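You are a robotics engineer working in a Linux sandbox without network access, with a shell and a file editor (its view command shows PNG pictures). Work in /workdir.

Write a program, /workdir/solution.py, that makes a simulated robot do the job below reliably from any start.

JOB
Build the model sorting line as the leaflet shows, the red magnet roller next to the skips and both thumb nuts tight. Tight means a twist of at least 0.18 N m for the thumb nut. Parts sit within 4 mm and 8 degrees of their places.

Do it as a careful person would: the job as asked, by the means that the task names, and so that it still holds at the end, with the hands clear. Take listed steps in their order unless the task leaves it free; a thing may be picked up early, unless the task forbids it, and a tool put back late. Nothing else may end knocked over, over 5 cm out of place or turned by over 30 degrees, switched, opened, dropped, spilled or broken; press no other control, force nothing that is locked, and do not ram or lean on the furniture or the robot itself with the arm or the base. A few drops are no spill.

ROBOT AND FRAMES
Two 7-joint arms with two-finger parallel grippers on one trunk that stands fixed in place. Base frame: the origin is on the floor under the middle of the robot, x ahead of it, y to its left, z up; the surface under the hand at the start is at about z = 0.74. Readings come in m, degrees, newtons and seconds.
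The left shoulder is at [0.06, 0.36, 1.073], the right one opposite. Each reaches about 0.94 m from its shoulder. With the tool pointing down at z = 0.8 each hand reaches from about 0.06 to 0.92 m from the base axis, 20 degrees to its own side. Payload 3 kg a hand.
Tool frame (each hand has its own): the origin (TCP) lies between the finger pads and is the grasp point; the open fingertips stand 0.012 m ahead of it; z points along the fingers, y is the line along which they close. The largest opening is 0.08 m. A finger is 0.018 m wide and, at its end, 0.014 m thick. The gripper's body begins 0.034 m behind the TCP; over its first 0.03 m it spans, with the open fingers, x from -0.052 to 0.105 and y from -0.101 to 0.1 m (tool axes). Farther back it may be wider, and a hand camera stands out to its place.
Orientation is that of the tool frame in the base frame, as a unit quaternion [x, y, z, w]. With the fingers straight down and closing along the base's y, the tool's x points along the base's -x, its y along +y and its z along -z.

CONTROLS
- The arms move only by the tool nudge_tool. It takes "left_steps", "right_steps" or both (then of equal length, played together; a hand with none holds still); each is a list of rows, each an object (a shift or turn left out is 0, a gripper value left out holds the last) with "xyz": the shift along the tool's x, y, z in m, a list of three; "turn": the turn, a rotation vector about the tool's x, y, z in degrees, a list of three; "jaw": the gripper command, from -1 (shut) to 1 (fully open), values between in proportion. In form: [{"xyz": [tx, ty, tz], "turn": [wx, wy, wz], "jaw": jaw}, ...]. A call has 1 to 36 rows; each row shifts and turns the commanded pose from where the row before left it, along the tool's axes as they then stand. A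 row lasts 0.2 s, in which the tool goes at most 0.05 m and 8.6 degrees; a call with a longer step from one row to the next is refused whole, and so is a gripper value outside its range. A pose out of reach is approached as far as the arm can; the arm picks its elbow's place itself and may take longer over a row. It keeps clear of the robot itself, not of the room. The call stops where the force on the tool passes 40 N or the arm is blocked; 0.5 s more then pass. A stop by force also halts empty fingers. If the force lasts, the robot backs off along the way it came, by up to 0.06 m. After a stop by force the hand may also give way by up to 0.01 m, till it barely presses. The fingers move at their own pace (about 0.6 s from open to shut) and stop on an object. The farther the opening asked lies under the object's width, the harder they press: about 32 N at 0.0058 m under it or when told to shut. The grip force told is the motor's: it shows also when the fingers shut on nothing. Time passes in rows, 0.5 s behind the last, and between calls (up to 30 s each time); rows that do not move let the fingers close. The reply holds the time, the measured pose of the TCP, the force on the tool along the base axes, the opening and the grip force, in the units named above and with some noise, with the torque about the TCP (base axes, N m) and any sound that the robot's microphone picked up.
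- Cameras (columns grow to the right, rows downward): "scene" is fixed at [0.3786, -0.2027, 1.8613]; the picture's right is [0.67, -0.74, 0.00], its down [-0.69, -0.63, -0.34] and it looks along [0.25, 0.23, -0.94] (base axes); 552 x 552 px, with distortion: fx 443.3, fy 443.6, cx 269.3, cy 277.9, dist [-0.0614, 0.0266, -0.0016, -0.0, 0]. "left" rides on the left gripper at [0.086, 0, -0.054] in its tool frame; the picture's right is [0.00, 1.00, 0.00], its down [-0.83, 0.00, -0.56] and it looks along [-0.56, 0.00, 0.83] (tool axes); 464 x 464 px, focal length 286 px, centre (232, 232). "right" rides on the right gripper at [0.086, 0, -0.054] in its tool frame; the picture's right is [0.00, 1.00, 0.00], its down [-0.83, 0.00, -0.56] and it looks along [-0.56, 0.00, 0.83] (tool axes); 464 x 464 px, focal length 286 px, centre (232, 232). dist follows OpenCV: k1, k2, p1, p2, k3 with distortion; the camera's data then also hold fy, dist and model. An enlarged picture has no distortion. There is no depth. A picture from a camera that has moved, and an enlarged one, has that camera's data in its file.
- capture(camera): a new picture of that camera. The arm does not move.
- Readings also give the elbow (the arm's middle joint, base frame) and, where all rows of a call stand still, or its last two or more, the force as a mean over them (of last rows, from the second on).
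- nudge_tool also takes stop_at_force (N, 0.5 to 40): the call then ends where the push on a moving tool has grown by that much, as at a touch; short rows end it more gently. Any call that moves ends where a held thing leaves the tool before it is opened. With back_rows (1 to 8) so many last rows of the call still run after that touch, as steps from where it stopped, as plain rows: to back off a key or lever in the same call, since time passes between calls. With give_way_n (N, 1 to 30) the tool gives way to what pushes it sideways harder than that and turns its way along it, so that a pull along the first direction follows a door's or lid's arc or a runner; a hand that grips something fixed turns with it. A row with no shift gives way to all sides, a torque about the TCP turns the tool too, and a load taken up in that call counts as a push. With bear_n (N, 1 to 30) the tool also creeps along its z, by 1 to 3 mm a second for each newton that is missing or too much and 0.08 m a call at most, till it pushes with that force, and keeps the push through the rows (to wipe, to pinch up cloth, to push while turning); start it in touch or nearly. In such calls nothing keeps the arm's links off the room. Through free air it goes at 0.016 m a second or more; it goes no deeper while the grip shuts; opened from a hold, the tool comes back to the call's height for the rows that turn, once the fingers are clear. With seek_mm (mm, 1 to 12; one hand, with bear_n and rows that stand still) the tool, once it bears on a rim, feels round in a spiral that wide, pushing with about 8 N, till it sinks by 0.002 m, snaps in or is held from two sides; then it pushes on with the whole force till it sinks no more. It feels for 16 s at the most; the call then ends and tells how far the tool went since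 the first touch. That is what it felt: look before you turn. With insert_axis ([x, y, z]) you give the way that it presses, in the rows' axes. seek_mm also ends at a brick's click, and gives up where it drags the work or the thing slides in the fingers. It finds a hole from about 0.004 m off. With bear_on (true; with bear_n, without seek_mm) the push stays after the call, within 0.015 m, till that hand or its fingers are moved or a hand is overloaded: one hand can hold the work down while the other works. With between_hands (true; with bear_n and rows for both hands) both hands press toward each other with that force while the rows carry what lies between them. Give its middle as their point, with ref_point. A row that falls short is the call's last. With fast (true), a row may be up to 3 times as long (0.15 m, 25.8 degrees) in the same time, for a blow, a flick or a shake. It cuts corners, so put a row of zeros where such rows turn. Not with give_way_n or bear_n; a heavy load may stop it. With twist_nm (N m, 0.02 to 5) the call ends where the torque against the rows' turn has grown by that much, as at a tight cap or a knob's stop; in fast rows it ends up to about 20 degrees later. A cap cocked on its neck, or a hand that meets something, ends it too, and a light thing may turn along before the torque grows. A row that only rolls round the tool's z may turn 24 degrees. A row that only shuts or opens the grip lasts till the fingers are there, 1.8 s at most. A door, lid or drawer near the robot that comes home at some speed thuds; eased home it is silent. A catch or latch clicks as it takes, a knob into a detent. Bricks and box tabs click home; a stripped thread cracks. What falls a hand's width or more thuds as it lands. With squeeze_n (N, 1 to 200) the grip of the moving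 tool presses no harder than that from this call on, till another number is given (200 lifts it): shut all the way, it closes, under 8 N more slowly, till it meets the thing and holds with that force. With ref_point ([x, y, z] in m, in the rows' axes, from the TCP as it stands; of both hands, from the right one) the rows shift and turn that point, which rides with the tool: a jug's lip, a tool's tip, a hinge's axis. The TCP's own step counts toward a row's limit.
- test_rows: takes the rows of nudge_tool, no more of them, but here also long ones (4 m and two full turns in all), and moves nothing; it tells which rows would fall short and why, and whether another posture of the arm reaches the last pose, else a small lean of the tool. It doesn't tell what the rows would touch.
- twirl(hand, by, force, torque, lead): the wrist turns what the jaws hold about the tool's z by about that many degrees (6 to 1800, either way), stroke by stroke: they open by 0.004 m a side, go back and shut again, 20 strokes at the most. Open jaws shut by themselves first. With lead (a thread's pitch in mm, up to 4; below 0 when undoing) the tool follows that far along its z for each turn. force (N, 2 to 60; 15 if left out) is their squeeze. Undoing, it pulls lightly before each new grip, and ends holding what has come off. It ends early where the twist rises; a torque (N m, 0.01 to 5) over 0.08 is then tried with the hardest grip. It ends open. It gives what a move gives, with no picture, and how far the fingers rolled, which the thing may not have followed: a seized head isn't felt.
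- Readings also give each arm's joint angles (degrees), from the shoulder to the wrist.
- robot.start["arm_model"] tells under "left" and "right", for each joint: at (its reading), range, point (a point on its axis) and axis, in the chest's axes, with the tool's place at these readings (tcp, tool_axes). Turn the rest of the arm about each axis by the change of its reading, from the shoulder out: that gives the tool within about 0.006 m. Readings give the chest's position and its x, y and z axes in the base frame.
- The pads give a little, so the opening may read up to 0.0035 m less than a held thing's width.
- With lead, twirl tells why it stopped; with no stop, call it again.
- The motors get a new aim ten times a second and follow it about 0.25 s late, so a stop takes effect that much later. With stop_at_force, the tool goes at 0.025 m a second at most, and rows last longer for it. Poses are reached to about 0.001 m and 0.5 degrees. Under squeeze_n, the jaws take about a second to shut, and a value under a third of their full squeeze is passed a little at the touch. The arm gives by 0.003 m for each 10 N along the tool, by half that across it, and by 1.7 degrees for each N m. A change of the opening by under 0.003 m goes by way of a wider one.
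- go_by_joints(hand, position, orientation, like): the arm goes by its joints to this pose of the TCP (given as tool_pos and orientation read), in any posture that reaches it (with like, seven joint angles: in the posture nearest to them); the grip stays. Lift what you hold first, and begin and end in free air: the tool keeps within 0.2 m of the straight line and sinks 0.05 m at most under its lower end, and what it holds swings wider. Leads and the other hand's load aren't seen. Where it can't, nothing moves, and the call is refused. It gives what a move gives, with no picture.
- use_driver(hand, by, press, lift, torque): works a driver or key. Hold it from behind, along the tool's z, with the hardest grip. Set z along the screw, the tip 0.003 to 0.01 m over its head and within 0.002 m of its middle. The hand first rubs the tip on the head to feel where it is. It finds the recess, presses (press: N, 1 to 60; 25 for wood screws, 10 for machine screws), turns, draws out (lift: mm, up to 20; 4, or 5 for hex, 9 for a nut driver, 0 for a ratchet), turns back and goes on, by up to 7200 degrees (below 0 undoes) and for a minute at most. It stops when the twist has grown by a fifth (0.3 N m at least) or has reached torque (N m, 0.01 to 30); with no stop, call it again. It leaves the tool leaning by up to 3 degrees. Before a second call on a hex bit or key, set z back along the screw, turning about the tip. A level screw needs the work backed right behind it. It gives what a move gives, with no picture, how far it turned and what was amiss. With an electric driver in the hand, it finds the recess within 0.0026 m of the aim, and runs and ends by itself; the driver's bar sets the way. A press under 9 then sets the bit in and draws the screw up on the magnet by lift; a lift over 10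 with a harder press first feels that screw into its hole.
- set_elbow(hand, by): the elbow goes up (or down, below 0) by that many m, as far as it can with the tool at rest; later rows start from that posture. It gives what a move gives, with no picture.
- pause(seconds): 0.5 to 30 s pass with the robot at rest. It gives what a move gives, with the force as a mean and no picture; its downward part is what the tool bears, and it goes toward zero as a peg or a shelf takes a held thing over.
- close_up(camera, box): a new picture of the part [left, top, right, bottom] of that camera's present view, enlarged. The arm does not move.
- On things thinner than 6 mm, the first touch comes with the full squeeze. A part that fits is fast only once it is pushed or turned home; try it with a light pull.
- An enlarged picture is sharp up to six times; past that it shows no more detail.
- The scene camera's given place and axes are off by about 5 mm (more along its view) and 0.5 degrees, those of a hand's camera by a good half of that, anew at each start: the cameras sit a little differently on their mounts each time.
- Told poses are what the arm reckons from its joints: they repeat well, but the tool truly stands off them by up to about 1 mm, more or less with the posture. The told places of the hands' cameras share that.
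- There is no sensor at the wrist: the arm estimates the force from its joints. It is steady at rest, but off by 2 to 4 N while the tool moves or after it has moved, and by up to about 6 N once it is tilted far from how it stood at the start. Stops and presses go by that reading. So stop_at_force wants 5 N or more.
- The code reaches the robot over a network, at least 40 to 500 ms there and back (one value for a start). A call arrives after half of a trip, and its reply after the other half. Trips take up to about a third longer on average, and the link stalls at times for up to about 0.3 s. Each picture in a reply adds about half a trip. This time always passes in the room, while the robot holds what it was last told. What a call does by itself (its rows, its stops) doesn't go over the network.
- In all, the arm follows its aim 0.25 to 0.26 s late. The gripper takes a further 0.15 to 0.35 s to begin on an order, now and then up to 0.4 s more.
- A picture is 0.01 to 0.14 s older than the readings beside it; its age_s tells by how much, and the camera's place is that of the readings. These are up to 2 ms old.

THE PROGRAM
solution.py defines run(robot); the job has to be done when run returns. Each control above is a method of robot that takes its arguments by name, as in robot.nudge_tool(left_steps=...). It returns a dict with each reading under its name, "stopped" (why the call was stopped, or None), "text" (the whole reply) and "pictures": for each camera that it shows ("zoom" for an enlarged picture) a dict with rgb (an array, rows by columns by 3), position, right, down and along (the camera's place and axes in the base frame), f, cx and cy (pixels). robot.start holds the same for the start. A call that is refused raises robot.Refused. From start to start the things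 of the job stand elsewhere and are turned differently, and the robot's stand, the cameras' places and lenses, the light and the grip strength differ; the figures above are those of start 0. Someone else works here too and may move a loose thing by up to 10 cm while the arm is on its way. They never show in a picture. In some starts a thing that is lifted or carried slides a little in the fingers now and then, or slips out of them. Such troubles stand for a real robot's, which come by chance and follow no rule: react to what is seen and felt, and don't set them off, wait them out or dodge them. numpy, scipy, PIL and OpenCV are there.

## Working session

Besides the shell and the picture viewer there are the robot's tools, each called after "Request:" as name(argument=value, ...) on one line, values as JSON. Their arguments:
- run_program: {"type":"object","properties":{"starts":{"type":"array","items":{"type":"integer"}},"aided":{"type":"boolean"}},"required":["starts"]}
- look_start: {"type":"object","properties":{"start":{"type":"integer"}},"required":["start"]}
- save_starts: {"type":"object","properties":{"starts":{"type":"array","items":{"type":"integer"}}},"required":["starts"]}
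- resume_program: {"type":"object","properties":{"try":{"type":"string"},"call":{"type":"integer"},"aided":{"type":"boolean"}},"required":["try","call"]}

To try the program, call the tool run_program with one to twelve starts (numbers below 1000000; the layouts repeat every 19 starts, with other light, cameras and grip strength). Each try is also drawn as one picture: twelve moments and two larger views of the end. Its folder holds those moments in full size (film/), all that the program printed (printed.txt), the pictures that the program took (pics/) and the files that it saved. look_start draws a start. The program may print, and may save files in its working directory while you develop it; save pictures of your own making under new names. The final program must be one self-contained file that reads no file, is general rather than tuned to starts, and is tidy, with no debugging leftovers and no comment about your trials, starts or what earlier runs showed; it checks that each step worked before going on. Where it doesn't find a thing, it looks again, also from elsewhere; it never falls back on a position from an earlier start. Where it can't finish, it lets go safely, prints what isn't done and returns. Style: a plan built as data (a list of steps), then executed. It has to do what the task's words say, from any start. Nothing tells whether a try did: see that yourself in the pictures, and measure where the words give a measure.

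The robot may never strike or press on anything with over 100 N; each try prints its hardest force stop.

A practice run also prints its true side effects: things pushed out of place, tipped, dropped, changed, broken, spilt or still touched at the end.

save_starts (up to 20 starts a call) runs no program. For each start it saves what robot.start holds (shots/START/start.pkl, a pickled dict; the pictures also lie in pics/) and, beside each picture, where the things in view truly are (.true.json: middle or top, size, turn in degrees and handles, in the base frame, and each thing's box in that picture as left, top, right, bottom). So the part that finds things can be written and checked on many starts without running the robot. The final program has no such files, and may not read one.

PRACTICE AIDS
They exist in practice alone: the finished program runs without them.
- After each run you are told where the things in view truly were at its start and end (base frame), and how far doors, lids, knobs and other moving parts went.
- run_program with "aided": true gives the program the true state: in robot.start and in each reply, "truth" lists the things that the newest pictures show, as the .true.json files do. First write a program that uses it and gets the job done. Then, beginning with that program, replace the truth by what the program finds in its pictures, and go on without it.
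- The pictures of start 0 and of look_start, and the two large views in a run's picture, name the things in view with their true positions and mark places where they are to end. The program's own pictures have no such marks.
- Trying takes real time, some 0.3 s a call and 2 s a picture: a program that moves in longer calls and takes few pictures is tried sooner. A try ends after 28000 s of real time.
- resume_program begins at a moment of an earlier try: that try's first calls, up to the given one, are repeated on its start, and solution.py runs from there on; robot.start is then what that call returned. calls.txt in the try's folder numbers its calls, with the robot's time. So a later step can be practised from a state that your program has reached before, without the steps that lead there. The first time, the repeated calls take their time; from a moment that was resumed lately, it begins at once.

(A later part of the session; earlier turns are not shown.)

```bash
cd /workdir && cat src/70_job.py dev/hooks.py mk.sh dev/ed.py
```

```text
# ---------------------------------------------------------------------------
# The job
# ---------------------------------------------------------------------------

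class Step(NamedTuple):
    action: str  # a method of Job
    kind: Kind
    where: str
    seat: np.ndarray  # the pose that the part is to have in the base's frame
    depth: float  # how far (mm) it goes down from where it meets its holder


NOTCH_SEAT = NOTCH_FLOOR - RECESS + 2.8
NUT_SEAT, THREAD, PITCH = PILLAR_TOP + BRIDGE_TOP, 6.2, 1.0
TIGHT, CHECKED = 0.3, 0.22  # N m, the twist that a nut is given and the one that it has to bear afterward
ENDS = (("far", 1), ("near", -1))
PLAN = [
    *(Step("fit", FRAME, f"in the {end} slot", shift(side * SLOT_X, SLOT_Y, -RECESS), RECESS) for end, side in ENDS),
    *(Step("fit", kind, f"in notch {k + 1} from the skips", shift(0, SLOT_Y + (k - 2) * NOTCH_PITCH, NOTCH_SEAT),
           FRAME_TOP - NOTCH_FLOOR) for k, kind in enumerate([MAGNET_ROLLER] + 4 * [ROLLER])),
    Step("fit", YELLOW_SKIP, "in the far pocket", shift(SKIP_X, SKIP_Y, -RECESS), RECESS),
    Step("fit", GREEN_SKIP, "in the near pocket", shift(-SKIP_X, SKIP_Y, -RECESS), RECESS),
    Step("fit", CHUTE, "in the square pocket", shift(0, CHUTE_Y, -RECESS), RECESS),
    *(Step("fit", PILLAR, f"over the {end} stud", shift(side * STUD_X, STUD_Y, 0), STUD_TOP) for end, side in ENDS),
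    Step("fit", BRIDGE, "on the pillars", shift(0, STUD_Y, PILLAR_TOP), STUD_TOP - PILLAR_TOP),
    *(Step("fit", NUT, f"on the {end} stud", shift(side * STUD_X, STUD_Y, NUT_SEAT + THREAD),
           STUD_TOP - NUT_SEAT - THREAD) for end, side in ENDS),
    *(Step("tighten", NUT, f"on the {end} stud", shift(side * STUD_X, STUD_Y, NUT_SEAT), THREAD) for end, side in ENDS),
]

FIRST_LOOKS = [(0.63, 0.0), (0.55, 0.0), (0.63, 0.15), (0.63, -0.15), (0.5, 0.25), (0.5, -0.25)]
SURVEY_SPOTS = [(70, 290), (40, -270), (150, -340), (140, -90), (-100, -300), (20, -450), (140, 130), (-130, 0),
                (-100, 300), (20, 480), (0, 0), (230, -300), (-250, -200), (-250, 200)]
SURVEY_ANGLES = [(12, 0), (8, 70), (8, -70), (-12, 0)]
TRIES = 8


class Job:
    def __init__(self, robot):
        self.arms = [Arm(robot, "right"), Arm(robot, "left")]
        self.bench, self.level = Bench(), 0.748

    def arm_for(self, point):
        return self.arms[int(point[1] > self.bench.base[1, 3] + 0.05)]

    def holder(self):
        return next((arm for arm in self.arms if arm.held), None)

    # -- getting about --------------------------------------------------------

    def travel(self, arm, goal, opening=None, within=4):
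        for other in self.arms:
            if other is not arm:
                self.park(other)
        arm.move(free_way(self.bench, arm, goal, max(arm.opening, opening or 0)), within, opening=opening)

    def park(self, arm):
        rest = pose((0.42, arm.side * 0.53, self.level + 0.26)) @ DOWN
        if gap(arm.tool, rest)[0] > 0.03:
            arm.move(free_way(self.bench, arm, rest, arm.opening), within=10, step=35)

    def face(self, arm, point, distance, pitch, yaw):
        """Points an open hand's camera at a point, more aslant if it is far off; says if that could be done."""
        for slant in (0, 12, 24, 36):
            tool = viewpoint(point, distance, pitch - slant, yaw)
            crowded = self.bench.base is not None and Obstacles(self.bench.standing()).clearance(
                [(HAND, tool), *fingers(tool, WIDEST)], 25 * MM) < 25 * MM
            if arm.strain(tool) < 1 and not crowded:
                self.travel(arm, tool, WIDEST, within=10)
                return True
        return False

    # -- finding things -------------------------------------------------------

    def get_bearings(self):
        """Finds the base with each camera, calibrates the camera on it, and makes the arms agree on it."""
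        for arm in self.arms:
            base = self.sight_base(arm)
            if self.bench.base is None:
                self.bench.base = self.bench.first_base = base
                self.level = moved(base, Z * BOARD_TOP * MM)[2]
            else:
                arm.offset = self.bench.base[:3, 3] - base[:3, 3]
                arm.call("pause", seconds=0.5)

    def sight_base(self, arm):
        for spot in ([] if self.bench.base is None else [self.bench.base[:2, 3]]) + FIRST_LOOKS:
            for _ in range(2):
                if not self.face(arm, (*spot, self.level), 0.31, 8, 0):
                    break
                arm.mount, view = NOMINAL_MOUNT, arm.look()
                rough = self.bench.find_base(view, self.level)
                if rough is None:
                    break
                if np.linalg.norm(rough[:2, 3] - spot) < 0.075:
                    fit = arm.calibrate(view, rough)
                    if fit.support > 0.83:
                        return fit.place
                spot = rough[:2, 3]
        raise Setback("the base was not found")

    def survey(self, kinds, rounds=len(SURVEY_ANGLES)):
        """Looks from one spot after another, first where a part was last, until none of the kinds is lacking."""
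        bench = self.bench
        for pitch, yaw in SURVEY_ANGLES[:rounds]:
            last = [thing.middle for thing in bench.loose if thing.doubted and thing.kind in kinds]
            for point in last + [moved(bench.base, np.array([x, y, 0]) * MM) for x, y in SURVEY_SPOTS]:
                if not any(bench.lacking(kind) for kind in kinds):
                    return
                arm = self.arm_for(point)
                if self.face(arm, np.r_[point[:2], self.level + 0.015], 0.3, pitch, yaw):
                    bench.scan(arm)

    def look_closer(self, thing):
        arm = self.arm_for(thing.middle)
        if any(self.face(arm, thing.middle, distance, 0, 0) for distance in (0.2, 0.26)):
            self.bench.examine(arm, thing)

    # -- taking ---------------------------------------------------------------

    def choose(self, step):
        """The arm, loose part and grasp that serve a step best."""
        bench = self.bench
        sources = [Site(bench, thing.kind, thing.place, thing) for thing in bench.at_hand(step.kind)]
        best = best_move(self.arms, sources, Site(bench, step.kind, bench.base @ step.seat))
        if best is None:
            for source in sources:
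                self.look_closer(source.thing)
            raise Setback(f"no {step.kind.name} can be taken")
        arm, source, grasp = best
        return arm, source.thing, grasp

    def take(self, arm, thing, grasp):
        bench, kind = self.bench, thing.kind
        for looks in range(4):
            stance = Site(bench, kind, thing.place, thing).stance(arm, grasp)
            if stance is None:
                raise Setback(f"there is no room to take the {kind.name}")
            distance, angle = gap(arm.tool, way_out(stance.tool)[1])
            if looks and distance < 12 * MM and angle < 12:
                break
            self.travel(arm, way_out(stance.tool)[1], stance.opening)
            bench.examine(arm, thing)
        else:
            raise Setback(f"the {kind.name} is seen in a new place at each look")
        arm.grip(stance.tool, stance.opening, grasp.width)
        bench.loose.remove(thing)
        arm.held = Held(kind, grasp)
        arm.glide([lifted(arm.tool, mm) for mm in (3, 7, 12, 20, 35, 50)])
        arm.measure_held(arm.look(), bench.in_sight())

    # -- setting in -----------------------------------------------------------

    def seating(self, arm, step, swing=180):
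        kind, grasp = arm.held
        stance = Site(self.bench, kind, self.bench.base @ step.seat).stance(arm, grasp, swing=swing)
        if stance is None:
            raise Setback(f"the {kind.name} sits wrong in the fingers")
        return stance

    def aim(self, arm, step):
        """Brings the part over its holder, measures both in one view, and returns the stance that seats it."""
        bench = self.bench
        self.travel(arm, lifted(self.seating(arm, step).tool, step.depth + 22))
        view = arm.look()
        arm.measure_held(view, bench.in_sight())
        holder = moved(bench.base @ lifted(step.seat, step.depth), step.kind.shape.corners * (1, 1, 0))
        bench.refit_base([view, arm.close_up(view, holder)], arm.load())
        return self.seating(arm, step, swing=20)

    def lower(self, arm, step, stance):
        """Lowers the part into its holder, feeling for the way in where it is blocked."""
        def above_seat():
            (_, place), = arm.load()
            return (place[2, 3] - self.bench.base[2, 3] - step.seat[2, 3]) / MM

        def target(height):
            """The seating pose at a height, shifted so that the part's foot is right in spite of the wrist's lag."""
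            lag = (arm.tool[:3, :3] - stance.tool[:3, :3]) @ moved(inverse(stance.tool), stance.place[:3, 3])
            return pose(-lag * (1, 1, 0) / 2) @ lifted(stance.tool, height)

        arm.move([lifted(stance.tool, step.depth + 9)], step=10)
        arm.move([target(step.depth + 3)], within=1, step=3)
        for height, pace in ((step.depth - 7, 2), (6, 5), (-1.5, 2)):
            if above_seat() < height + 1 or (height > 0 and step.depth < 15):
                continue
            blocked = arm.glide([target(height)], step=pace, stop_at_force=8)
            for search in ({}, {"seek_mm": 3}):
                if blocked and above_seat() > max(height, 0) + 2.2:
                    arm.press(8, **search)
            if above_seat() > max(height, 0) + 2.2:
                arm.glide([lifted(arm.tool, step.depth + 12 - above_seat())], step=5)
                raise Setback(f"the {step.kind.name} does not go in")

    def confirm(self, arm, step, place):
        """Checks by eye that the part stays in its seat with the hand clear."""
        bench, kind = self.bench, step.kind
        seat = bench.base @ step.seat
        fit = bench.sight(arm.look(), kind, [kind.nearest_twin(place, seat), place, lifted(place, 4)])
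        bench.loose.append(Thing(kind, fit.place, doubted=fit.support < 0.5))
        if not bench.adopt(kind, step.seat):
            raise Setback(f"the {kind.name} is not seen {step.where}")

    # -- the plan's actions ---------------------------------------------------

    def fit(self, step):
        bench = self.bench
        if self.holder() is None:
            self.survey([step.kind])
            if bench.adopt(step.kind, step.seat):
                return
            self.take(*self.choose(step))
        arm = self.holder()
        stance = self.aim(arm, step)
        self.lower(arm, step, stance)
        (_, place), = arm.load()
        arm.let_go(stance.opening)
        self.confirm(arm, step, place)

    def tighten(self, step):
        """Runs a nut down its stud, and checks that it ends on the bridge and bears the twist."""
        def height():
            seat = bench.base @ step.seat
            fit = bench.sight(arm.look(), NUT, [lifted(seat, mm) @ turn(Z, yaw) for mm in (0, THREAD) for yaw in (0, 15)])
            if fit.support < 0.5:
                raise Setback(f"the {NUT.name} is not seen {step.where}")
            return float(np.clip((fit.place[2, 3] - seat[2, 3]) / MM, 0, THREAD))

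        def grip_at(mm):
            tools = lifted(bench.base @ step.seat, mm) @ NUT.twins @ grasp.tool
            return min(tools, key=lambda tool: abs(arm.posture(tool)[1]))

        bench, grasp = self.bench, min(NUT.grasps, key=lambda grasp: grasp.cost)
        opening = grasp.width + 11 * MM
        bench.built = [(kind, seat) for kind, seat in bench.built if kind is not NUT or gap(seat, step.seat)[0] > 0.02]
        arm = self.arms[0]
        self.travel(arm, way_out(grip_at(THREAD))[1], opening)
        view = arm.look()
        bench.refit_base([view])
        above = height()
        arm.grip(grip_at(above), opening, grasp.width)
        tight = arm.screw(above + 1.5, PITCH, TIGHT, CHECKED)
        arm.let_go(opening)
        if height() > 2 or not tight:
            raise Setback(f"the {NUT.name} {step.where} is not tight")
        bench.built.append((NUT, step.seat))

    def do(self, step):
        for _ in range(TRIES):
            try:
                return getattr(self, step.action)(step)
            except Setback as setback:
                print(setback)
                self.recover()
        raise Setback("gave up")

    def recover(self):
        for arm in self.arms:
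            if arm.lost:
                self.bench.loose.append(Thing(*arm.lost, doubted=True))
                arm.lost = None


def run(robot):
    job = Job(robot)
    job.get_bearings()
    job.survey(KIT, rounds=1)
    for step in PLAN:
        job.do(step)
    for arm in job.arms:
        job.park(arm)

# ======== development hooks (not part of the final program) ========
import pickle, time, traceback, os
np.set_printoptions(precision=2, suppress=True, linewidth=200)
DEV = dict(n=0, t0=time.time(), truth=None, save=True)
def tw(T):
    t = to_twist(T); return np.r_[t[:3] * 1e3, np.degrees(t[3:])].round(2)
def log(*a):
    with open('log.txt', 'a') as f: print(f'[{DEV["n"]}]', *a, file=f)
def wrap(obj, name):
    def deco(f):
        old = getattr(obj, name)
        setattr(obj, name, lambda *a, **k: f(old, *a, **k))
    return deco
@wrap(View, '__init__')
def _(old, s, picture, arm, gain):
    old(s, picture, arm, gain); s.rgb = np.asarray(picture['rgb']); s.pic = picture; s.opening = arm.opening; s.gain = gain
def overlay(view, items, others=()):
    im = view.rgb[:, :, ::-1].copy()
    for shape, place in items:
        e = Edges(shape, place, view, [o for o in others if o[1] is not place])
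        if not len(e.points): continue
        e.search(place, 0.7 * MM); m = e.misses(place)
        for (u, v), t, mm, ps in zip(view.project(moved(place, e.points))[0], e.trust, m, e.pixel_size):
            c = (0, 255, 0) if t > 0.3 and abs(mm) < ps + 0.25 * MM else ((0, 0, 255) if t <= 0.3 else (255, 0, 255))
            cv2.circle(im, (int(round(u * 4)), int(round(v * 4))), 4, c, -1, shift=2)
    return im[::-1, ::-1].copy()
def snap(tag, view, items, others=()):
    os.makedirs('dbg', exist_ok=True); DEV['k'] = DEV.get('k', 0) + 1
    name = f'dbg/{DEV["k"]:03d}_{DEV["n"]}_{tag}'
    cv2.imwrite(name + '.jpg', overlay(view, items, others), [cv2.IMWRITE_JPEG_QUALITY, 88])
    return name
def dump(name, view, **extra):
    pickle.dump(dict(pic={k: view.pic[k] for k in ('rgb', 'f', 'cx', 'cy')}, tool=view.tool, opening=view.opening, gain=view.gain, mount=view.arm.mount, **extra), open(name + '.pkl', 'wb'))
def state(bench):
    return dict(base=bench.base, built=[(k.name, s) for k, s in bench.built], loose=[(t.kind.name, t.place, t.doubted) for t in bench.loose])
class Counting:
    def __init__(s, robot): s._r = robot; s.start = robot.start; s.Refused = robot.Refused
    def __getattr__(s, name):
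        f = getattr(s._r, name)
        def g(**k):
            DEV['n'] += 1; r = f(**k); DEV['reply'] = r; DEV['time'] = r.get('time_s', DEV.get('time'))
            if r.get('truth'): DEV['truth'] = r['truth']
            txt = r.get('text', '')
            if name in ('twirl',) or 'sound' in txt.lower() or 'heard' in txt.lower():
                log('  reply', name, {a: b for a, b in k.items() if 'steps' not in a}, '|', r.get('stopped'), '|', ' '.join(l for l in txt.splitlines() if not l.startswith(('left_', 'right_', 'chest', 'time_s')))[:400])
            return r
        return g
LAST = {}
_fit = fit_shape
def fit_shape(shape, place, views, firm, others=(), *a, **k):
    f = _fit(shape, place, views, firm, others, *a, **k); LAST.update(fit=f, views=views, shape=shape, others=others, start=place); return f
@wrap(Arm, 'calibrate')
def _(old, s, view, base):
    b = old(s, view, base); log(s.name, 'mount', tw(inverse(NOMINAL_MOUNT) @ s.mount), 'base', tw(b.place), round(b.support, 2)); snap('calib', view, [(BASE, b.place)]); return b
@wrap(Bench, 'scan')
def _(old, s, arm):
    before = {id(t): t.doubted for t in s.loose}; st = state(s); t0 = time.process_time(); n0 = DEV['n']
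    v = old(s, arm)
    ch = [('+' if id(t) not in before else '?') + f'{t.kind.name} {moved(inverse(s.base), t.middle) * 1e3} tilt {angle_between(t.place[:3, 2], Z):.0f}' for t in s.loose if before.get(id(t)) != t.doubted]
    if ch or DEV['n'] - n0 > 1:
        log('scan', arm.name, f'{time.process_time() - t0:.1f}s {DEV["n"] - n0} pics', '; '.join(ch))
        dump(snap('scan', v, [(t.kind.shape, t.place) for t in s.loose], s.in_sight()), v, state=st)
    return v
@wrap(Bench, 'make_out')
def _(old, s, view, guesses):
    before = list(s.loose); n0 = DEV['n']; st = state(s); others = s.in_sight(); old(s, view, guesses)
    new = [t for t in s.loose if t not in before]
    if DEV['n'] > n0:
        v = LAST['views'][0]
        dump(snap('found' if new else 'reject', v, [(t.kind.shape, t.place) for t in new] or [(LAST['shape'], LAST['fit'].place)], others), v, state=st, guesses=[(k.name, p) for k, p in guesses])
@wrap(Bench, 'examine')
def _(old, s, arm, thing):
    p = thing.place; LAST.clear()
    try: old(s, arm, thing)
    finally:
        if LAST:
            log('examine', thing.kind.name, 'change', tw(inverse(p) @ thing.place), 'support', round(LAST['fit'].support, 2))
            dump(snap('examine', LAST['views'][0], [(LAST['shape'], LAST['fit'].place)], LAST['others']), LAST['views'][0], state=state(s), place=p, kind=thing.kind.name)
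@wrap(Arm, 'measure_held')
def _(old, s, view, others):
    g = s.held.grasp.tool; kind = s.held.kind
    try: old(s, view, others)
    finally:
        v = LAST['views'][0]; (shape, place), = s.load()
        f = _fit(shape, place, [v], firmness(.001, .001), others, (0.5,))
        log('held', kind.name, 'change(tool)', tw(inverse(s.held.grasp.tool) @ g), 'support', round(f.support, 2), 'opening', s.opening)
        dump(snap('held', v, [(shape, place)], others), v, grasp=g, kind=kind.name, state=state(DEV['job'].bench))
@wrap(Bench, 'refit_base')
def _(old, s, views, others=()):
    b = s.base
    try: old(s, views, others)
    finally:
        log('base', tw(inverse(s.first_base) @ LAST['fit'].place), 'support', round(LAST['fit'].support, 2))
        for v in {id(v): v for v in views}.values(): dump(snap('base', v, [(LAST['shape'], LAST['fit'].place)], LAST['others']), v, state=state(s), first=s.first_base, before=b, held=v.arm.held and (v.arm.held.kind.name, v.arm.held.grasp.tool))
@wrap(Bench, 'sight')
def _(old, s, view, kind, starts):
    f = old(s, view, kind, starts); v = LAST['views'][0]
    log('sight', kind.name, 'off', (moved(f.place, kind.shape.centre) - moved(starts[0], kind.shape.centre)) * 1e3, round(kind.off_seat(f.place, starts[0])[1], 1), 'support', round(f.support, 2))
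    dump(snap('sight', v, [(kind.shape, f.place)], s.in_sight()), v, state=state(s), starts=starts, kind=kind.name)
    return f
@wrap(Arm, 'press')
def _(old, s, force, **k):
    t = s.tool; r = old(s, force, **k); log('  press', k, (s.tool[:3, 3] - t[:3, 3]) * 1e3, s.force, (r or '')[30:70]); return r
@wrap(Arm, 'glide')
def _(old, s, poses, step=30, opening=None, **limits):
    f0 = s.force; r = old(s, poses, step, opening, **limits)
    if limits or DEV.get('verbose'): log('  glide off', (s.tool[:3, 3] - poses[-1][:3, 3]) * 1e3, tw(s.tool @ inverse(poses[-1]))[3:], 'dF', s.force - f0, (r or '')[:17])
    return r
@wrap(Arm, 'move')
def _(old, s, poses, within=2.0, *a, **k):
    n0 = DEV['n']; old(s, poses, within, *a, **k)
    if within <= 1: log('  move', DEV['n'] - n0, 'calls off', (s.tool[:3, 3] - poses[-1][:3, 3]) * 1e3, tw(s.tool @ inverse(poses[-1]))[3:])
@wrap(Job, '__init__')
def _(old, s, robot):
    DEV['job'] = s; old(s, Counting(robot))
@wrap(Job, 'take')
def _(old, s, arm, thing, grasp):
    log('TAKE', arm.name, thing.kind.name, moved(inverse(s.bench.base), thing.middle) * 1e3, 'grasp', grasp.tool[:3, 3] * 1e3, 'x', grasp.tool[:3, 0], 'z', grasp.tool[:3, 2], f'cpu {time.process_time():.0f} real {time.time() - DEV["t0"]:.0f} sim {DEV["time"]}')
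    return old(s, arm, thing, grasp)
_sb = Setback.__init__
def _init(s, *a): log('SETBACK', *a); Exception.__init__(s, *a)
Setback.__init__ = _init
_run = run
def run(robot):
    try: (globals().get('dev_run') or _run)(robot)
    except Exception: log(traceback.format_exc()[-900:])
    log('END', f'cpu {time.process_time():.0f} real {time.time() - DEV["t0"]:.0f}')
#!/bin/bash
# mk.sh [extra dev files]: builds solution.py with hooks; "mk.sh final" builds it without
cd /workdir
if [ "$1" = final ]; then cat src/[0-9]*.py > solution.py; else cat src/[0-9]*.py dev/hooks.py "$@" > solution.py; fi
python3 -m py_compile solution.py
def sub(path, old, new):
    path='/workdir/src/'+path if not path.startswith(('/', 'dev')) else path
    s=open(path).read(); assert s.count(old)==1, (path, old, s.count(old)); open(path,'w').write(s.replace(old,new))
G,SH,V,A,B,P,J='10_geometry.py 20_shapes.py 30_vision.py 40_arm.py 50_bench.py 60_planner.py 70_job.py'.split()
```

```bash
cd /workdir && cat dev/hv.py dev/t_re.py dev/dv.py dev/mj.py dev/t_plan.py dev/t_det.py; ls runs | tail -30; nproc; df -h /workdir | tail -1
```

```text
from dv import *
KINDS={k.name:k for k in KIT}
class A: pass
def load(path):
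    d=pickle.load(open(path,'rb')); a=A(); a.tool,a.opening,a.mount=d['tool'],d['opening'],d['mount']
    v=View(d['pic'],a,d['gain']); v.rgb=np.asarray(d['pic']['rgb']); B=Bench(); st=d['state']; B.base=st['base']
    B.built=[(KINDS[k],s) for k,s in st['built']]
    for k,p,db in st['loose']: t=Thing(KINDS[k],p); t.doubted=db; B.loose.append(t)
    return d,v,B
"""refit dumps with the current source: t_re.py tag runs..."""
from hv import *
import glob,sys
tag=sys.argv[1]; out={}
for r in sys.argv[2:]:
  for f in sorted(glob.glob(f'/workdir/runs/{r}/dbg/*_{tag}.pkl')):
    d,v,B=load(f); name=f.split('/')[-3][:3]+f.split('/')[-3][9:]+'/'+f.split('/')[-1][4:-4]
    if tag=='examine':
        k=KINDS[d['kind']]; p=d['place']; oth=[o for o in B.in_sight() if not(o[0] is k.shape and np.linalg.norm(o[1][:3,3]-p[:3,3])<.06 and k.off_seat(o[1],p)[0]<.015)]
        fit=fit_shape(k.shape,p,[v],firmness(3,3,pose(k.shape.centre)),oth); print(name,k.name,tw(inverse(p)@fit.place),round(fit.support,2))
    if tag=='sight':
        k=KINDS[d['kind']]; s=d['starts']
        fit=max((fit_shape(k.shape,p,[v],firmness(2,2,pose(k.shape.centre)),B.in_sight()) for p in s),key=lambda f:f.evidence); print(name,k.name,(moved(fit.place,k.shape.centre)-moved(s[0],k.shape.centre))*1e3,round(k.off_seat(fit.place,s[0])[1],1),round(fit.support,2))
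    if tag=='held':
        k=KINDS[d['kind']]; g=d['grasp']; p=v.tool@inverse(g)
        fit=fit_shape(k.shape,p,[v],firmness((5,.5,5),(1.5,10,1.5),g),B.in_sight(),(4,2.5,1.5,1,.5)); print(name,k.name,tw(inverse(v.tool)@fit.place@g),round(fit.support,2))
    if tag=='base':
        B.first_base=d['first']; B.base=d['before']; h=d['held']; oth=[(KINDS[h[0]].shape,v.tool@inverse(h[1]))] if h else []
        shape = base_shape(tuple(tuple(np.round(seat[:2, 3] / MM)) for _, seat in B.built if seat[2, 3] < 0))
        fit = fit_shape(shape, B.base, [v], firmness((1, 1, 0.4), (0.1, 0.1, 0.4)),[*B.in_sight(BASE), *oth], (3, 2, 1, 0.5), B.first_base); print(name,tw(inverse(B.first_base)@fit.place),round(fit.support,2))
"""offline helpers"""
import glob,pickle,sys,os
import numpy as np,cv2
np.set_printoptions(precision=3,suppress=True,linewidth=200)
_src=''.join(open(f).read() for f in sorted(glob.glob('/workdir/src/[0-9]*.py')))
open('/workdir/work/sol_mod.py','w').write(_src)
sys.path.insert(0,'/workdir/work')
from sol_mod import *
import sol_mod as S
_a=np.radians(34.22)
NOM=pose((0.086,0,-0.0537),np.array([[0,1,0],[-np.cos(_a),0,-np.sin(_a)],[-np.sin(_a),0,np.cos(_a)]]).T)
class FakeArm:
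    def __init__(s): s.mount=NOM.copy(); s.tool=np.eye(4); s.opening=0.08
def told(p): return pose(p['position'],np.array([unit(p['right']),unit(p['down']),unit(p['along'])]).T)
def loadview(path,arm,h='right'):
    p=pickle.load(open(path+'.pkl','rb')); r=p.get('reply',{})
    if h+'_tool_pos' in r:
        arm.tool=pose(r[h+'_tool_pos'],Rotation.from_quat(r[h+'_orientation']).as_matrix()); arm.opening=r[h+'_opening']
    else: arm.tool=told(p)@inverse(NOM)
    return mkview(p,arm)
def mkview(p,arm,gain=1):
    v=View(p,arm,gain); v.rgb=np.asarray(p['rgb']); v.opening=arm.opening; return v
def overlay(view,items,scale=1,reach=0.7,others=()):
    im=cv2.resize(view.rgb[:,:,::-1],None,fx=scale,fy=scale,interpolation=cv2.INTER_CUBIC)
    for shape,place in items:
        e=Edges(shape,place,view,others)
        if not len(e.points): continue
        e.search(place,reach*MM); m=e.misses(place)
        px=view.project(moved(place,e.points))[0]
        for (u,v),t,mm,ps in zip(px,e.trust,m,e.pixel_size):
            c=(0,255,0) if t>0.3 and abs(mm)<ps+0.25*MM else ((0,0,255) if t<=0.3 else (255,0,255))
            cv2.circle(im,(int(round(((u+.5)*scale-.5)*4)),int(round(((v+.5)*scale-.5)*4))),4,c,-1,shift=2)
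    return im[::-1,::-1].copy()
def montage(ims,cols,out='/workdir/work/a.png'):
    ims=list(ims)
    while len(ims)%cols: ims.append(np.zeros_like(ims[0]))
    cv2.imwrite(out,np.vstack([np.hstack(ims[i:i+cols]) for i in range(0,len(ims),cols)]))
def tw(T):
    t=to_twist(T); return np.r_[t[:3]*1e3,np.degrees(t[3:])].round(2)
import sys,cv2,numpy as np,os
cols=int(sys.argv[1]); sc=float(sys.argv[2]); ims=[]
for f in [f for f in sys.argv[3:] if f[-3:] in ('jpg','png')]:
    im=cv2.imread(f); im=cv2.resize(im,None,fx=sc,fy=sc,interpolation=cv2.INTER_AREA if sc<1 else cv2.INTER_CUBIC)
    cv2.putText(im,os.path.basename(f)[:-4],(2,12),0,.45,(255,0,0),1); ims.append(im)
while len(ims)%cols: ims.append(np.zeros_like(ims[0]))
cv2.imwrite('/workdir/work/a.png',np.vstack([np.hstack(ims[i:i+cols]) for i in range(0,len(ims),cols)]))
from hv import *
import glob,time
class R:
    def __init__(s,n): s.start=pickle.load(open(f'/workdir/shots/{n}/start.pkl','rb'))
f=sorted(glob.glob('/workdir/runs/015_start3/dbg/*_75_sight.pkl'))[0]
d,v,B=load(f)
job=Job(R(3)); job.bench=B; B.built=[(s.kind,s.seat) for s in PLAN[:2]]
for st in PLAN[2:]:
    t=time.time(); arm,thing,g=job.choose(st)
    take=Site(B,st.kind,thing.place,thing).stance(arm,g); leave=Site(B,st.kind,B.base@st.seat).stance(arm,g)
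    print(st.kind.name,arm.name,g.tool[:3,3]*1e3,g.tool[:3,2],round(g.width*1e3),'take',round(take.cost,2),round(take.opening*1e3),take.tool[:3,0],'leave',round(leave.cost,2),round(leave.opening*1e3),leave.tool[:3,0],f'{time.time()-t:.1f}s')
    B.loose.remove(thing); B.built.append((st.kind,st.seat))
from dv import *
import time
L=pickle.load(open('/workdir/work/layouts.pkl','rb')); DATA=pickle.load(open('/workdir/work/survey.pkl','rb'))
NAME={'side frame':FRAME,'roller':ROLLER,'magnet roller':MAGNET_ROLLER,'yellow skip':YELLOW_SKIP,'green skip':GREEN_SKIP,'feed chute':CHUTE,'pillar':PILLAR,'camera bridge':BRIDGE,'thumb nut':NUT}
class R:
    def __init__(s,st): s.start=st; s.zooms=0
    def set(s,st):
        s.st=st; s.big=np.zeros((464*3,464*3,3),np.float32); g=np.asarray(st['pic']['rgb'],np.float32)
        for (l,t,r,b),p in st['tiles']:
            im=cv2.resize(np.asarray(p['rgb'],np.float32),((r-l)*3,(b-t)*3),interpolation=cv2.INTER_CUBIC)
            s.big[t*3:b*3,l*3:r*3]=im*g[t:b,l:r].mean()/im.mean()
    def capture(s,camera): return dict(pictures={camera:s.st['pic']})
    def close_up(s,camera,box):
        l,t,r,b=box; s.zooms+=1; k=464/(r-l); p=s.st['pic']
        im=cv2.resize(s.big[t*3:b*3,l*3:r*3],(464,464),interpolation=cv2.INTER_CUBIC if k>3 else cv2.INTER_AREA)
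        return dict(pictures=dict(zoom=dict(rgb=np.clip(im,0,255).astype(np.uint8),f=p['f']*k,cx=(p['cx']-l)*k,cy=(p['cy']-t)*k)))
_v=View.__init__
def vi(s,p,a,g): _v(s,p,a,g); s.rgb=np.asarray(p['rgb'])
View.__init__=vi
def stations(n):
    s=pickle.load(open(f'/workdir/shots/{n%19}/start.pkl','rb')); r=R(s); arms={h:Arm(r,h) for h in ('right','left')}
    for st in DATA[n]['stations']:
        a=arms[st['hand']]; a.tool,a.mount,a.opening,a.gain=st['tool'],st['mount'],st['opening'],st['gain']; r.set(st); yield a
def desc(n,th):
    d,tt=min(((np.linalg.norm(th.middle-x['centre']),x) for x in L[n%19][1] if NAME.get(x['name']) is th.kind),key=lambda x:x[0],default=(9,None))
    return f"{th.kind.name[:3]}{th.kind.name.split()[-1][:3]} {d*1e3:.0f}/{angle_between(th.place[:3,2],Z):.0f}"
def one(n):
    B=Bench(); B.base=DATA[n]['base']; out=[]; ims=[]
    for k,a in enumerate(stations(n)):
        before={id(t):t.doubted for t in B.loose}; keep=list(B.loose); t=time.process_time(); z=a.robot.zooms; v=B.scan(a)
        new=[('+' if id(t) not in before else '?')+desc(n,t) for t in B.loose if before.get(id(t))!=t.doubted]
        new=[x for x in new if not (x[0]=='+' and x[4:7] in ('rol','fra') and int(x.split()[1].split('/')[0])<4)]
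        out.append(f'  {k} {time.process_time()-t:.0f}s z{a.robot.zooms-z} '+' '.join(new))
        ims.append(overlay(v,[(th.kind.shape,th.place) for th in B.loose]))
    return f'{n}'+''.join(out)+'  LACK '+' '.join(k.name for k in KIT if B.lacking(k)),ims
if __name__=='__main__':
    from multiprocessing import Pool
    ns=list(map(int,sys.argv[1:])) or list(DATA); allims=[]
    for txt,ims in Pool(2).imap(one,ns): print(txt,flush=True); allims+=ims[1:4]
    montage(allims,3)
009_start30
009_start36
010_start5
011_start5
012_start5
013_start5
014_start5
015_start3
015_start5
016_start3
016_start5
016_start7
016_start9
017_start7
018_start7
019_start7
020_start7
021_start7
022_start38
022_start39
022_start40
022_start41
022_start42
022_start43
022_start44
022_start45
022_start46
022_start47
022_start48
022_start49
2
/dev/vda        252G  4.5G   77G   6% /
```

```bash
cd /workdir && head -c 9000 runs/022_start38/log.txt
```

```text
[7] right mount [ 0.31  1.33  6.11 -0.28 -0.53 -0.06] base [599.61  33.12 763.41   0.     0.     0.01] 0.94
[14] left mount [ 0.56 -2.82 -3.02  0.28 -0.06 -0.15] base [599.82  33.09 763.29  -0.     0.     0.01] 0.93
[24] scan left 5.2s 8 pics +side frame [177.89 292.17  14.57] tilt 0; +side frame [121.85 292.18  14.78] tilt 0; +red magnet roller [ 24.8  331.82  -2.66] tilt 0; +black roller [ 24.74 211.32  -2.28] tilt 0; +black roller [ 24.74 251.41  -2.39] tilt 0; +black roller [ 24.76 371.75  -2.51] tilt 0; +black roller [ 24.74 291.53  -2.28] tilt 0
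[33] scan right 3.9s 7 pics +yellow skip [  46.89 -390.66    4.88] tilt 0; +green skip [  81.99 -225.42    5.77] tilt 1; +pillar [ 165.16 -293.19   27.51] tilt 0; +pillar [ 164.93 -352.93   27.56] tilt 0; +thumb nut [-100.19 -312.3   -13.84] tilt 11; +thumb nut [ -25.49 -225.86   -6.95] tilt 0
[36] scan right 1.6s 2 pics +camera bridge [ 224.55 -425.07   -6.88] tilt 5
[39] scan right 1.0s 2 pics +feed chute [158.49   7.46  34.45] tilt 0
[39] TAKE left side frame [177.89 292.17  14.57] grasp [ 0. 18. 48.] x [ 0. -1.  0.] z [ 0.  0. -1.] cpu 15 real 91 sim 48.7
[42] scan left 1.3s 1 pics ?side frame [121.85 292.18  14.78] tilt 0
[42] examine side frame change [ 0.46  1.28  1.96  1.02 -0.14 -0.09] support 0.99
[45]   glide off [ 0.04  0.75 -0.21] [ 0.28  0.2  -0.1 ] dF [ 0.2 -2.2  0.6] 
[48] held side frame change(tool) [-0.35  0.04  0.74  0.2  -1.08 -0.07] support 0.99 opening 0.0078
[50] held side frame change(tool) [ 0.06  0.06 -0.06 -0.37  0.4  -0.03] support 0.99 opening 0.0078
[50] base [0.02 0.57 0.47 0.03 0.1  0.06] support 0.95
[52]   move 1 calls off [0.2  0.45 0.33] [0.1  0.37 0.03]
[53]   glide off [ 0.32 -0.72  1.63] [ 0.42 -0.12 -0.05] dF [2.1 2.7 3.5] 
[57] sight side frame off [ 0.12 -0.43  0.63] 0.6 support 1.0
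[60] scan left 0.8s 2 pics +side frame [122.04 291.79  14.57] tilt 0
[60] TAKE left side frame [122.04 291.79  14.57] grasp [ 0. 18. 48.] x [ 0. -1.  0.] z [ 0.  0. -1.] cpu 19 real 157 sim 89.2
[62] examine side frame change [-0.02  0.9   1.35  0.67  0.18 -0.06] support 0.99
[65]   glide off [ 0.    0.04 -0.53] [-0.11 -0.08  0.28] dF [-1.7 -0.6 -0.4] 
[68] held side frame change(tool) [-0.23  0.07  0.05 -0.   -0.9   0.04] support 0.99 opening 0.0078
[70] held side frame change(tool) [ 0.14  0.03 -0.09 -0.07  0.25 -0.08] support 1.0 opening 0.0078
[70] base [ 0.14  0.49 -0.2   0.08  0.09 -0.  ] support 0.86
[72]   move 1 calls off [0.13 0.35 0.61] [-0.16  0.24 -0.12]
[73]   glide off [ 0.29 -0.68  2.01] [ 0.48 -0.08 -0.12] dF [-0.6  0.4  0.4] stopped in row 9 
[77] sight side frame off [ 0.44 -0.02  1.59] 0.8 support 0.88
[77] TAKE left red magnet roller [ 24.64 331.33  -2.89] grasp [0.  0.  3.5] x [-1.  0.  0.] z [ 0.  0. -1.] cpu 21 real 202 sim 117.3
[80] examine red magnet roller change [ 0.1  -0.2   1.06 -0.    0.74  0.11] support 0.97
[83]   glide off [-0.4   0.08  0.02] [ 0.11 -0.13 -0.12] dF [-0.3 -1.  -0.9] 
[87] held red magnet roller change(tool) [-0.53  0.03  0.09 -0.06 -0.02 -0.06] support 0.83 opening 0.0186
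[90] held red magnet roller change(tool) [ 0.27  0.03 -0.16 -0.01  0.14 -0.12] support 0.79 opening 0.0186
[91] base [-0.03  0.22  0.09  0.02  0.01 -0.02] support 0.87
[93]   move 1 calls off [-0.52  0.06  0.01] [ 0.06 -0.12  0.31]
[94]   glide off [0.88 0.06 2.31] [-0.06  0.11 -0.27] dF [-1.2  1.3  5.5] 
[99] sight red magnet roller off [0.69 0.05 0.67] 0.7 support 0.95
[99] TAKE left black roller [ 24.64 371.55  -2.7 ] grasp [0.  0.  3.5] x [-1.  0.  0.] z [ 0.  0. -1.] cpu 28 real 250 sim 146.9
[102] examine black roller change [ 0.19 -0.31  0.55  0.    0.12 -0.04] support 0.98
[105]   glide off [-0.04 -0.04 -0.22] [-0.11 -0.09 -0.13] dF [ 0.8  1.5 -1.3] 
[109] held black roller change(tool) [ 0.09  0.06 -0.23 -0.11 -0.44 -0.03] support 0.9 opening 0.0186
[112] held black roller change(tool) [ 0.24 -0.04 -0.23  0.01  0.38 -0.12] support 0.76 opening 0.0186
[113] base [-0.06 -0.08  0.05 -0.03 -0.02  0.04] support 0.75
[115]   move 1 calls off [-0.   -0.1  -0.59] [ 0.01 -0.05  0.1 ]
[116]   glide off [ 0.2  -0.1   2.01] [ 0.01  0.18 -0.36] dF [0.6 2.3 3.8] 
[121] sight black roller off [ 0.03 -0.78  1.18] 1.0 support 0.61
[121] TAKE left black roller [ 24.95 211.38  -2.24] grasp [6.  0.  3.5] x [1. 0. 0.] z [ 0.  0. -1.] cpu 35 real 307 sim 180.9
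[124] examine black roller change [ 0.76  0.25  0.4  -0.   -0.03  0.03] support 0.96
[127]   glide off [0.3  0.64 0.1 ] [-0.11 -0.06  0.46] dF [ 1.4 -1.6  3.6] 
[131] held black roller change(tool) [ 0.48  0.06 -0.77 -0.07  0.25  0.28] support 0.91 opening 0.0186
[134] held black roller change(tool) [ 0.31  0.02 -0.27 -0.02  0.29 -0.03] support 0.69 opening 0.0186
[135] base [-1.94  0.07 -0.95  0.09 -0.01  0.58] support 0.58
[137]   move 1 calls off [ 0.35  0.69 -0.2 ] [-0.06 -0.18 -0.08]
[138]   glide off [ 0.55 -0.01  2.4 ] [0.17 0.05 0.27] dF [ 0.9 -0.4  4.4] 
[143] sight black roller off [ 0.24 -0.62  1.11] 1.1 support 0.52
[143] TAKE left black roller [ 24.98 251.48  -2.32] grasp [6.  0.  3.5] x [1. 0. 0.] z [ 0.  0. -1.] cpu 42 real 363 sim 218.0
[146] examine black roller change [ 0.    0.06  0.08 -0.   -0.21  0.02] support 0.95
[149]   glide off [0.27 0.24 0.03] [-0.11  0.16 -0.32] dF [ 0.3 -1.7 -1.9] 
[153] held black roller change(tool) [ 0.16  0.07 -0.47 -0.08  0.47 -0.34] support 0.93 opening 0.0186
[156] held black roller change(tool) [-0.23 -0.04  0.11  0.03 -0.04 -0.04] support 0.67 opening 0.0186
[157] base [ 0.14 -0.94 -0.01  0.02  0.03 -0.04] support 0.64
[159]   move 1 calls off [0.12 0.55 0.47] [-0.19  0.23  0.08]
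[160]   glide off [0.31 0.33 1.77] [-0.08 -0.23  0.08] dF [-3.2 -0.1  2.8] 
[165] sight black roller off [0.93 0.39 0.89] 0.7 support 0.55
[165] TAKE left black roller [ 24.37 292.49  -2.38] grasp [0.  0.  3.5] x [-1.  0.  0.] z [ 0.  0. -1.] cpu 50 real 418 sim 249.5
[168] examine black roller change [-0.17  0.13  0.28 -0.    0.27  0.15] support 0.96
[171]   glide off [-0.67 -0.36 -0.39] [-0.11  0.11  0.11] dF [ 1.  -1.1 -0.3] 
[175] held black roller change(tool) [-1.32  0.03 -0.54 -0.07 -0.25  0.16] support 0.94 opening 0.0186
[178] held black roller change(tool) [-0.03  0.02  0.   -0.04  0.02  0.03] support 0.76 opening 0.0186
[179] base [-0.01 -0.88 -0.07 -0.03  0.07  0.01] support 0.87
[181]   move 1 calls off [0.31 0.53 0.76] [0.14 0.15 0.13]
[182]   glide off [ 0.81 -0.47  1.96] [-0.32  0.04  0.13] dF [ 0.3 -1.4  4. ] 
[187] sight black roller off [ 0.71 -0.04  0.26] 0.3 support 0.73
[187] TAKE right yellow skip [  46.8  -389.8     4.83] grasp [ 0.  0. 36.] x [0. 1. 0.] z [ 0.  0. -1.] cpu 52 real 468 sim 281.8
[191] examine yellow skip change [-0.56 -0.51 -0.2   0.09 -0.13  0.19] support 0.93
[194]   glide off [0.24 0.04 0.41] [0.12 0.05 0.01] dF [ 0.4 -1.6  0.3] 
[198] held yellow skip change(tool) [-0.27 -0.17  1.39 -0.11 -0.19 -0.17] support 0.8 opening 0.0534
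[201] held yellow skip change(tool) [ 0.54  0.32 -0.41  0.08 -0.07  0.23] support 0.79 opening 0.0534
[202] base [ 0.54 -1.38  0.03 -0.04  0.02 -0.08] support 0.95
[205]   move 2 calls off [ 0.05  0.7  -0.2 ] [ 0.3  -0.14  0.18]
[206]   glide off [-0.09 -0.3   1.5 ] [ 0.06 -0.22  0.1 ] dF [0.  1.1 4. ] 
[211] sight yellow skip off [ 0.45 -0.04 -0.03] 0.2 support 0.95
[211] TAKE right green skip [  81.78 -223.92    5.59] grasp [25.6  0.  37. ] x [0. 1. 0.] z [ 0.  0. -1.] cpu 55 real 520 sim 315.2
[214] examine green skip change [-2.46 -0.95 -0.2  -0.5   2.03  0.59] support 0.92
[217]   glide off [-0.49 -0.18 -0.12] [0.17 0.05 0.35] dF [-0.4  0.2  1.4] 
[221] held green skip change(tool) [-0.19 -0.02  2.08  0.21 -0.17 -0.13] support 0.92 opening 0.0024
[224] held green skip change(tool) [-0.35 -0.11  0.35 -0.1   0.05 -0.13] support 0.92 opening 0.0024
[225] base [ 0.25 -1.36 -0.08 -0.03  0.    0.08] support 0.81
[227]   move 1 calls off [-0.2   0.24  0.47] [-0.25 -0.52  0.01]
[228]   glide off [0.65 0.36 1.07] [0.15 0.05 0.01] dF [-1.6 -0.7  4.7] 
[233] sight green skip off [ 0.3  -0.2   0.18] 2.5 support 0.86
[233] TAKE left feed chute [158.26   8.59  34.54] grasp [ 0.  2. 79.] x [0. 1. 0.] z [ 0.  0. -1.] cpu 57 real 564 sim 340.7
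[237] examine feed chute change [-0.46  0.02 -0.15 -0.18  0.4   0.17] support 0.97
[240]   glide off [0.1  0.23 0.07] [-0.22 -0.53 -0.17] dF [ 0.6 -0.8  0.1] 
[244] held feed chute change(tool) [-0.64  0.07  0.83  0.01 -0.52 -0.26] support 0.93 opening 0.0498
[247] held feed chute change(tool) [-0.15 -0.02  0.17  0.04  0.28  0.05] support 0.82 opening 0.0498
[248] base [ 0.17 -0.29 -0.15  0.01  0.09  0.05] support 0.68
[250]   move 1 calls off [-0.39 -0.32 -0.68] [-0.09 -0.04  0.15]
[251]   glide off [ 0.41 -0.22  1.92] [-0.01  0.04 -0.02] dF [0.8 0.6 3.6] 
[256] sight feed chute off [ 0.18 -0.37  1.18] 0.3 support 0.87
[256] TAKE right pillar [ 164.66 -293.05   28.  ] grasp [ 0.  0. 81.] x [0. 1. 0.] z [ 0.  0. -1.] cpu 61 real 625 sim 377.8
[260] examine pillar change [ 0.1  -0.11 -0.   -0.03 -0.09 -0.04] support 0.91
[263]   glide off [-0.3   0.49  0.38] [-0.3  -0.13  0.29
```

```bash
cd /workdir && grep -h "sight black\|held black\|sight thumb\|held thumb\|examine thumb" runs/022_start*/log.txt | awk '{k=$2" "$3; for(i=1;i<=NF;i++) if($i=="support") print k, $(i+1)}' | sort | awk '{k=$1" "$2; a[k]=a[k]" "$3} END{for(k in a) print k":"a[k]}'; ls runs/022_start38/dbg/*sight.jpg; python3 dev/mj.py 3 1 runs/022_start38/dbg/*_143_sight.jpg runs/022_start38/dbg/*_165_sight.jpg runs/022_start38/dbg/*_134_held.jpg $(ls runs/022_start38/dbg/*_sight.jpg | sed -n 14,15p) $(ls runs/022_start45/dbg/*_sight.jpg | sed -n 15p)
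```

```text
sight thumb: 0.45 0.47 0.97 1.0
examine thumb: 0.83 0.93 0.95 1.0
held black: 0.63 0.67 0.69 0.69 0.69 0.72 0.72 0.72 0.73 0.73 0.73 0.73 0.74 0.74 0.74 0.74 0.75 0.75 0.76 0.76 0.76 0.77 0.77 0.77 0.78 0.78 0.78 0.8 0.8 0.81 0.82 0.83 0.83 0.84 0.85 0.87 0.87 0.88 0.88 0.9 0.9 0.9 0.9 0.91 0.91 0.92 0.92 0.92 0.92 0.92 0.92 0.93 0.93 0.93 0.93 0.93 0.93 0.93 0.93 0.94 0.94 0.95 0.95 0.95 0.95 0.96 0.96 0.98 0.98 0.99
sight black: 0.46 0.52 0.52 0.55 0.55 0.57 0.61 0.61 0.63 0.64 0.65 0.65 0.66 0.67 0.67 0.68 0.68 0.72 0.73 0.73 0.73 0.73 0.74 0.75 0.76 0.78 0.81 0.82 0.85
held thumb: 0.67 0.69 0.7 0.74 0.81 1.0 1.0 1.0
runs/022_start38/dbg/027_57_sight.jpg
runs/022_start38/dbg/034_77_sight.jpg
runs/022_start38/dbg/040_99_sight.jpg
runs/022_start38/dbg/046_121_sight.jpg
runs/022_start38/dbg/052_143_sight.jpg
runs/022_start38/dbg/058_165_sight.jpg
runs/022_start38/dbg/064_187_sight.jpg
runs/022_start38/dbg/070_211_sight.jpg
runs/022_start38/dbg/076_233_sight.jpg
runs/022_start38/dbg/082_256_sight.jpg
runs/022_start38/dbg/088_281_sight.jpg
runs/022_start38/dbg/100_330_sight.jpg
runs/022_start38/dbg/106_352_sight.jpg
runs/022_start38/dbg/112_374_sight.jpg
runs/022_start38/dbg/118_396_sight.jpg
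```

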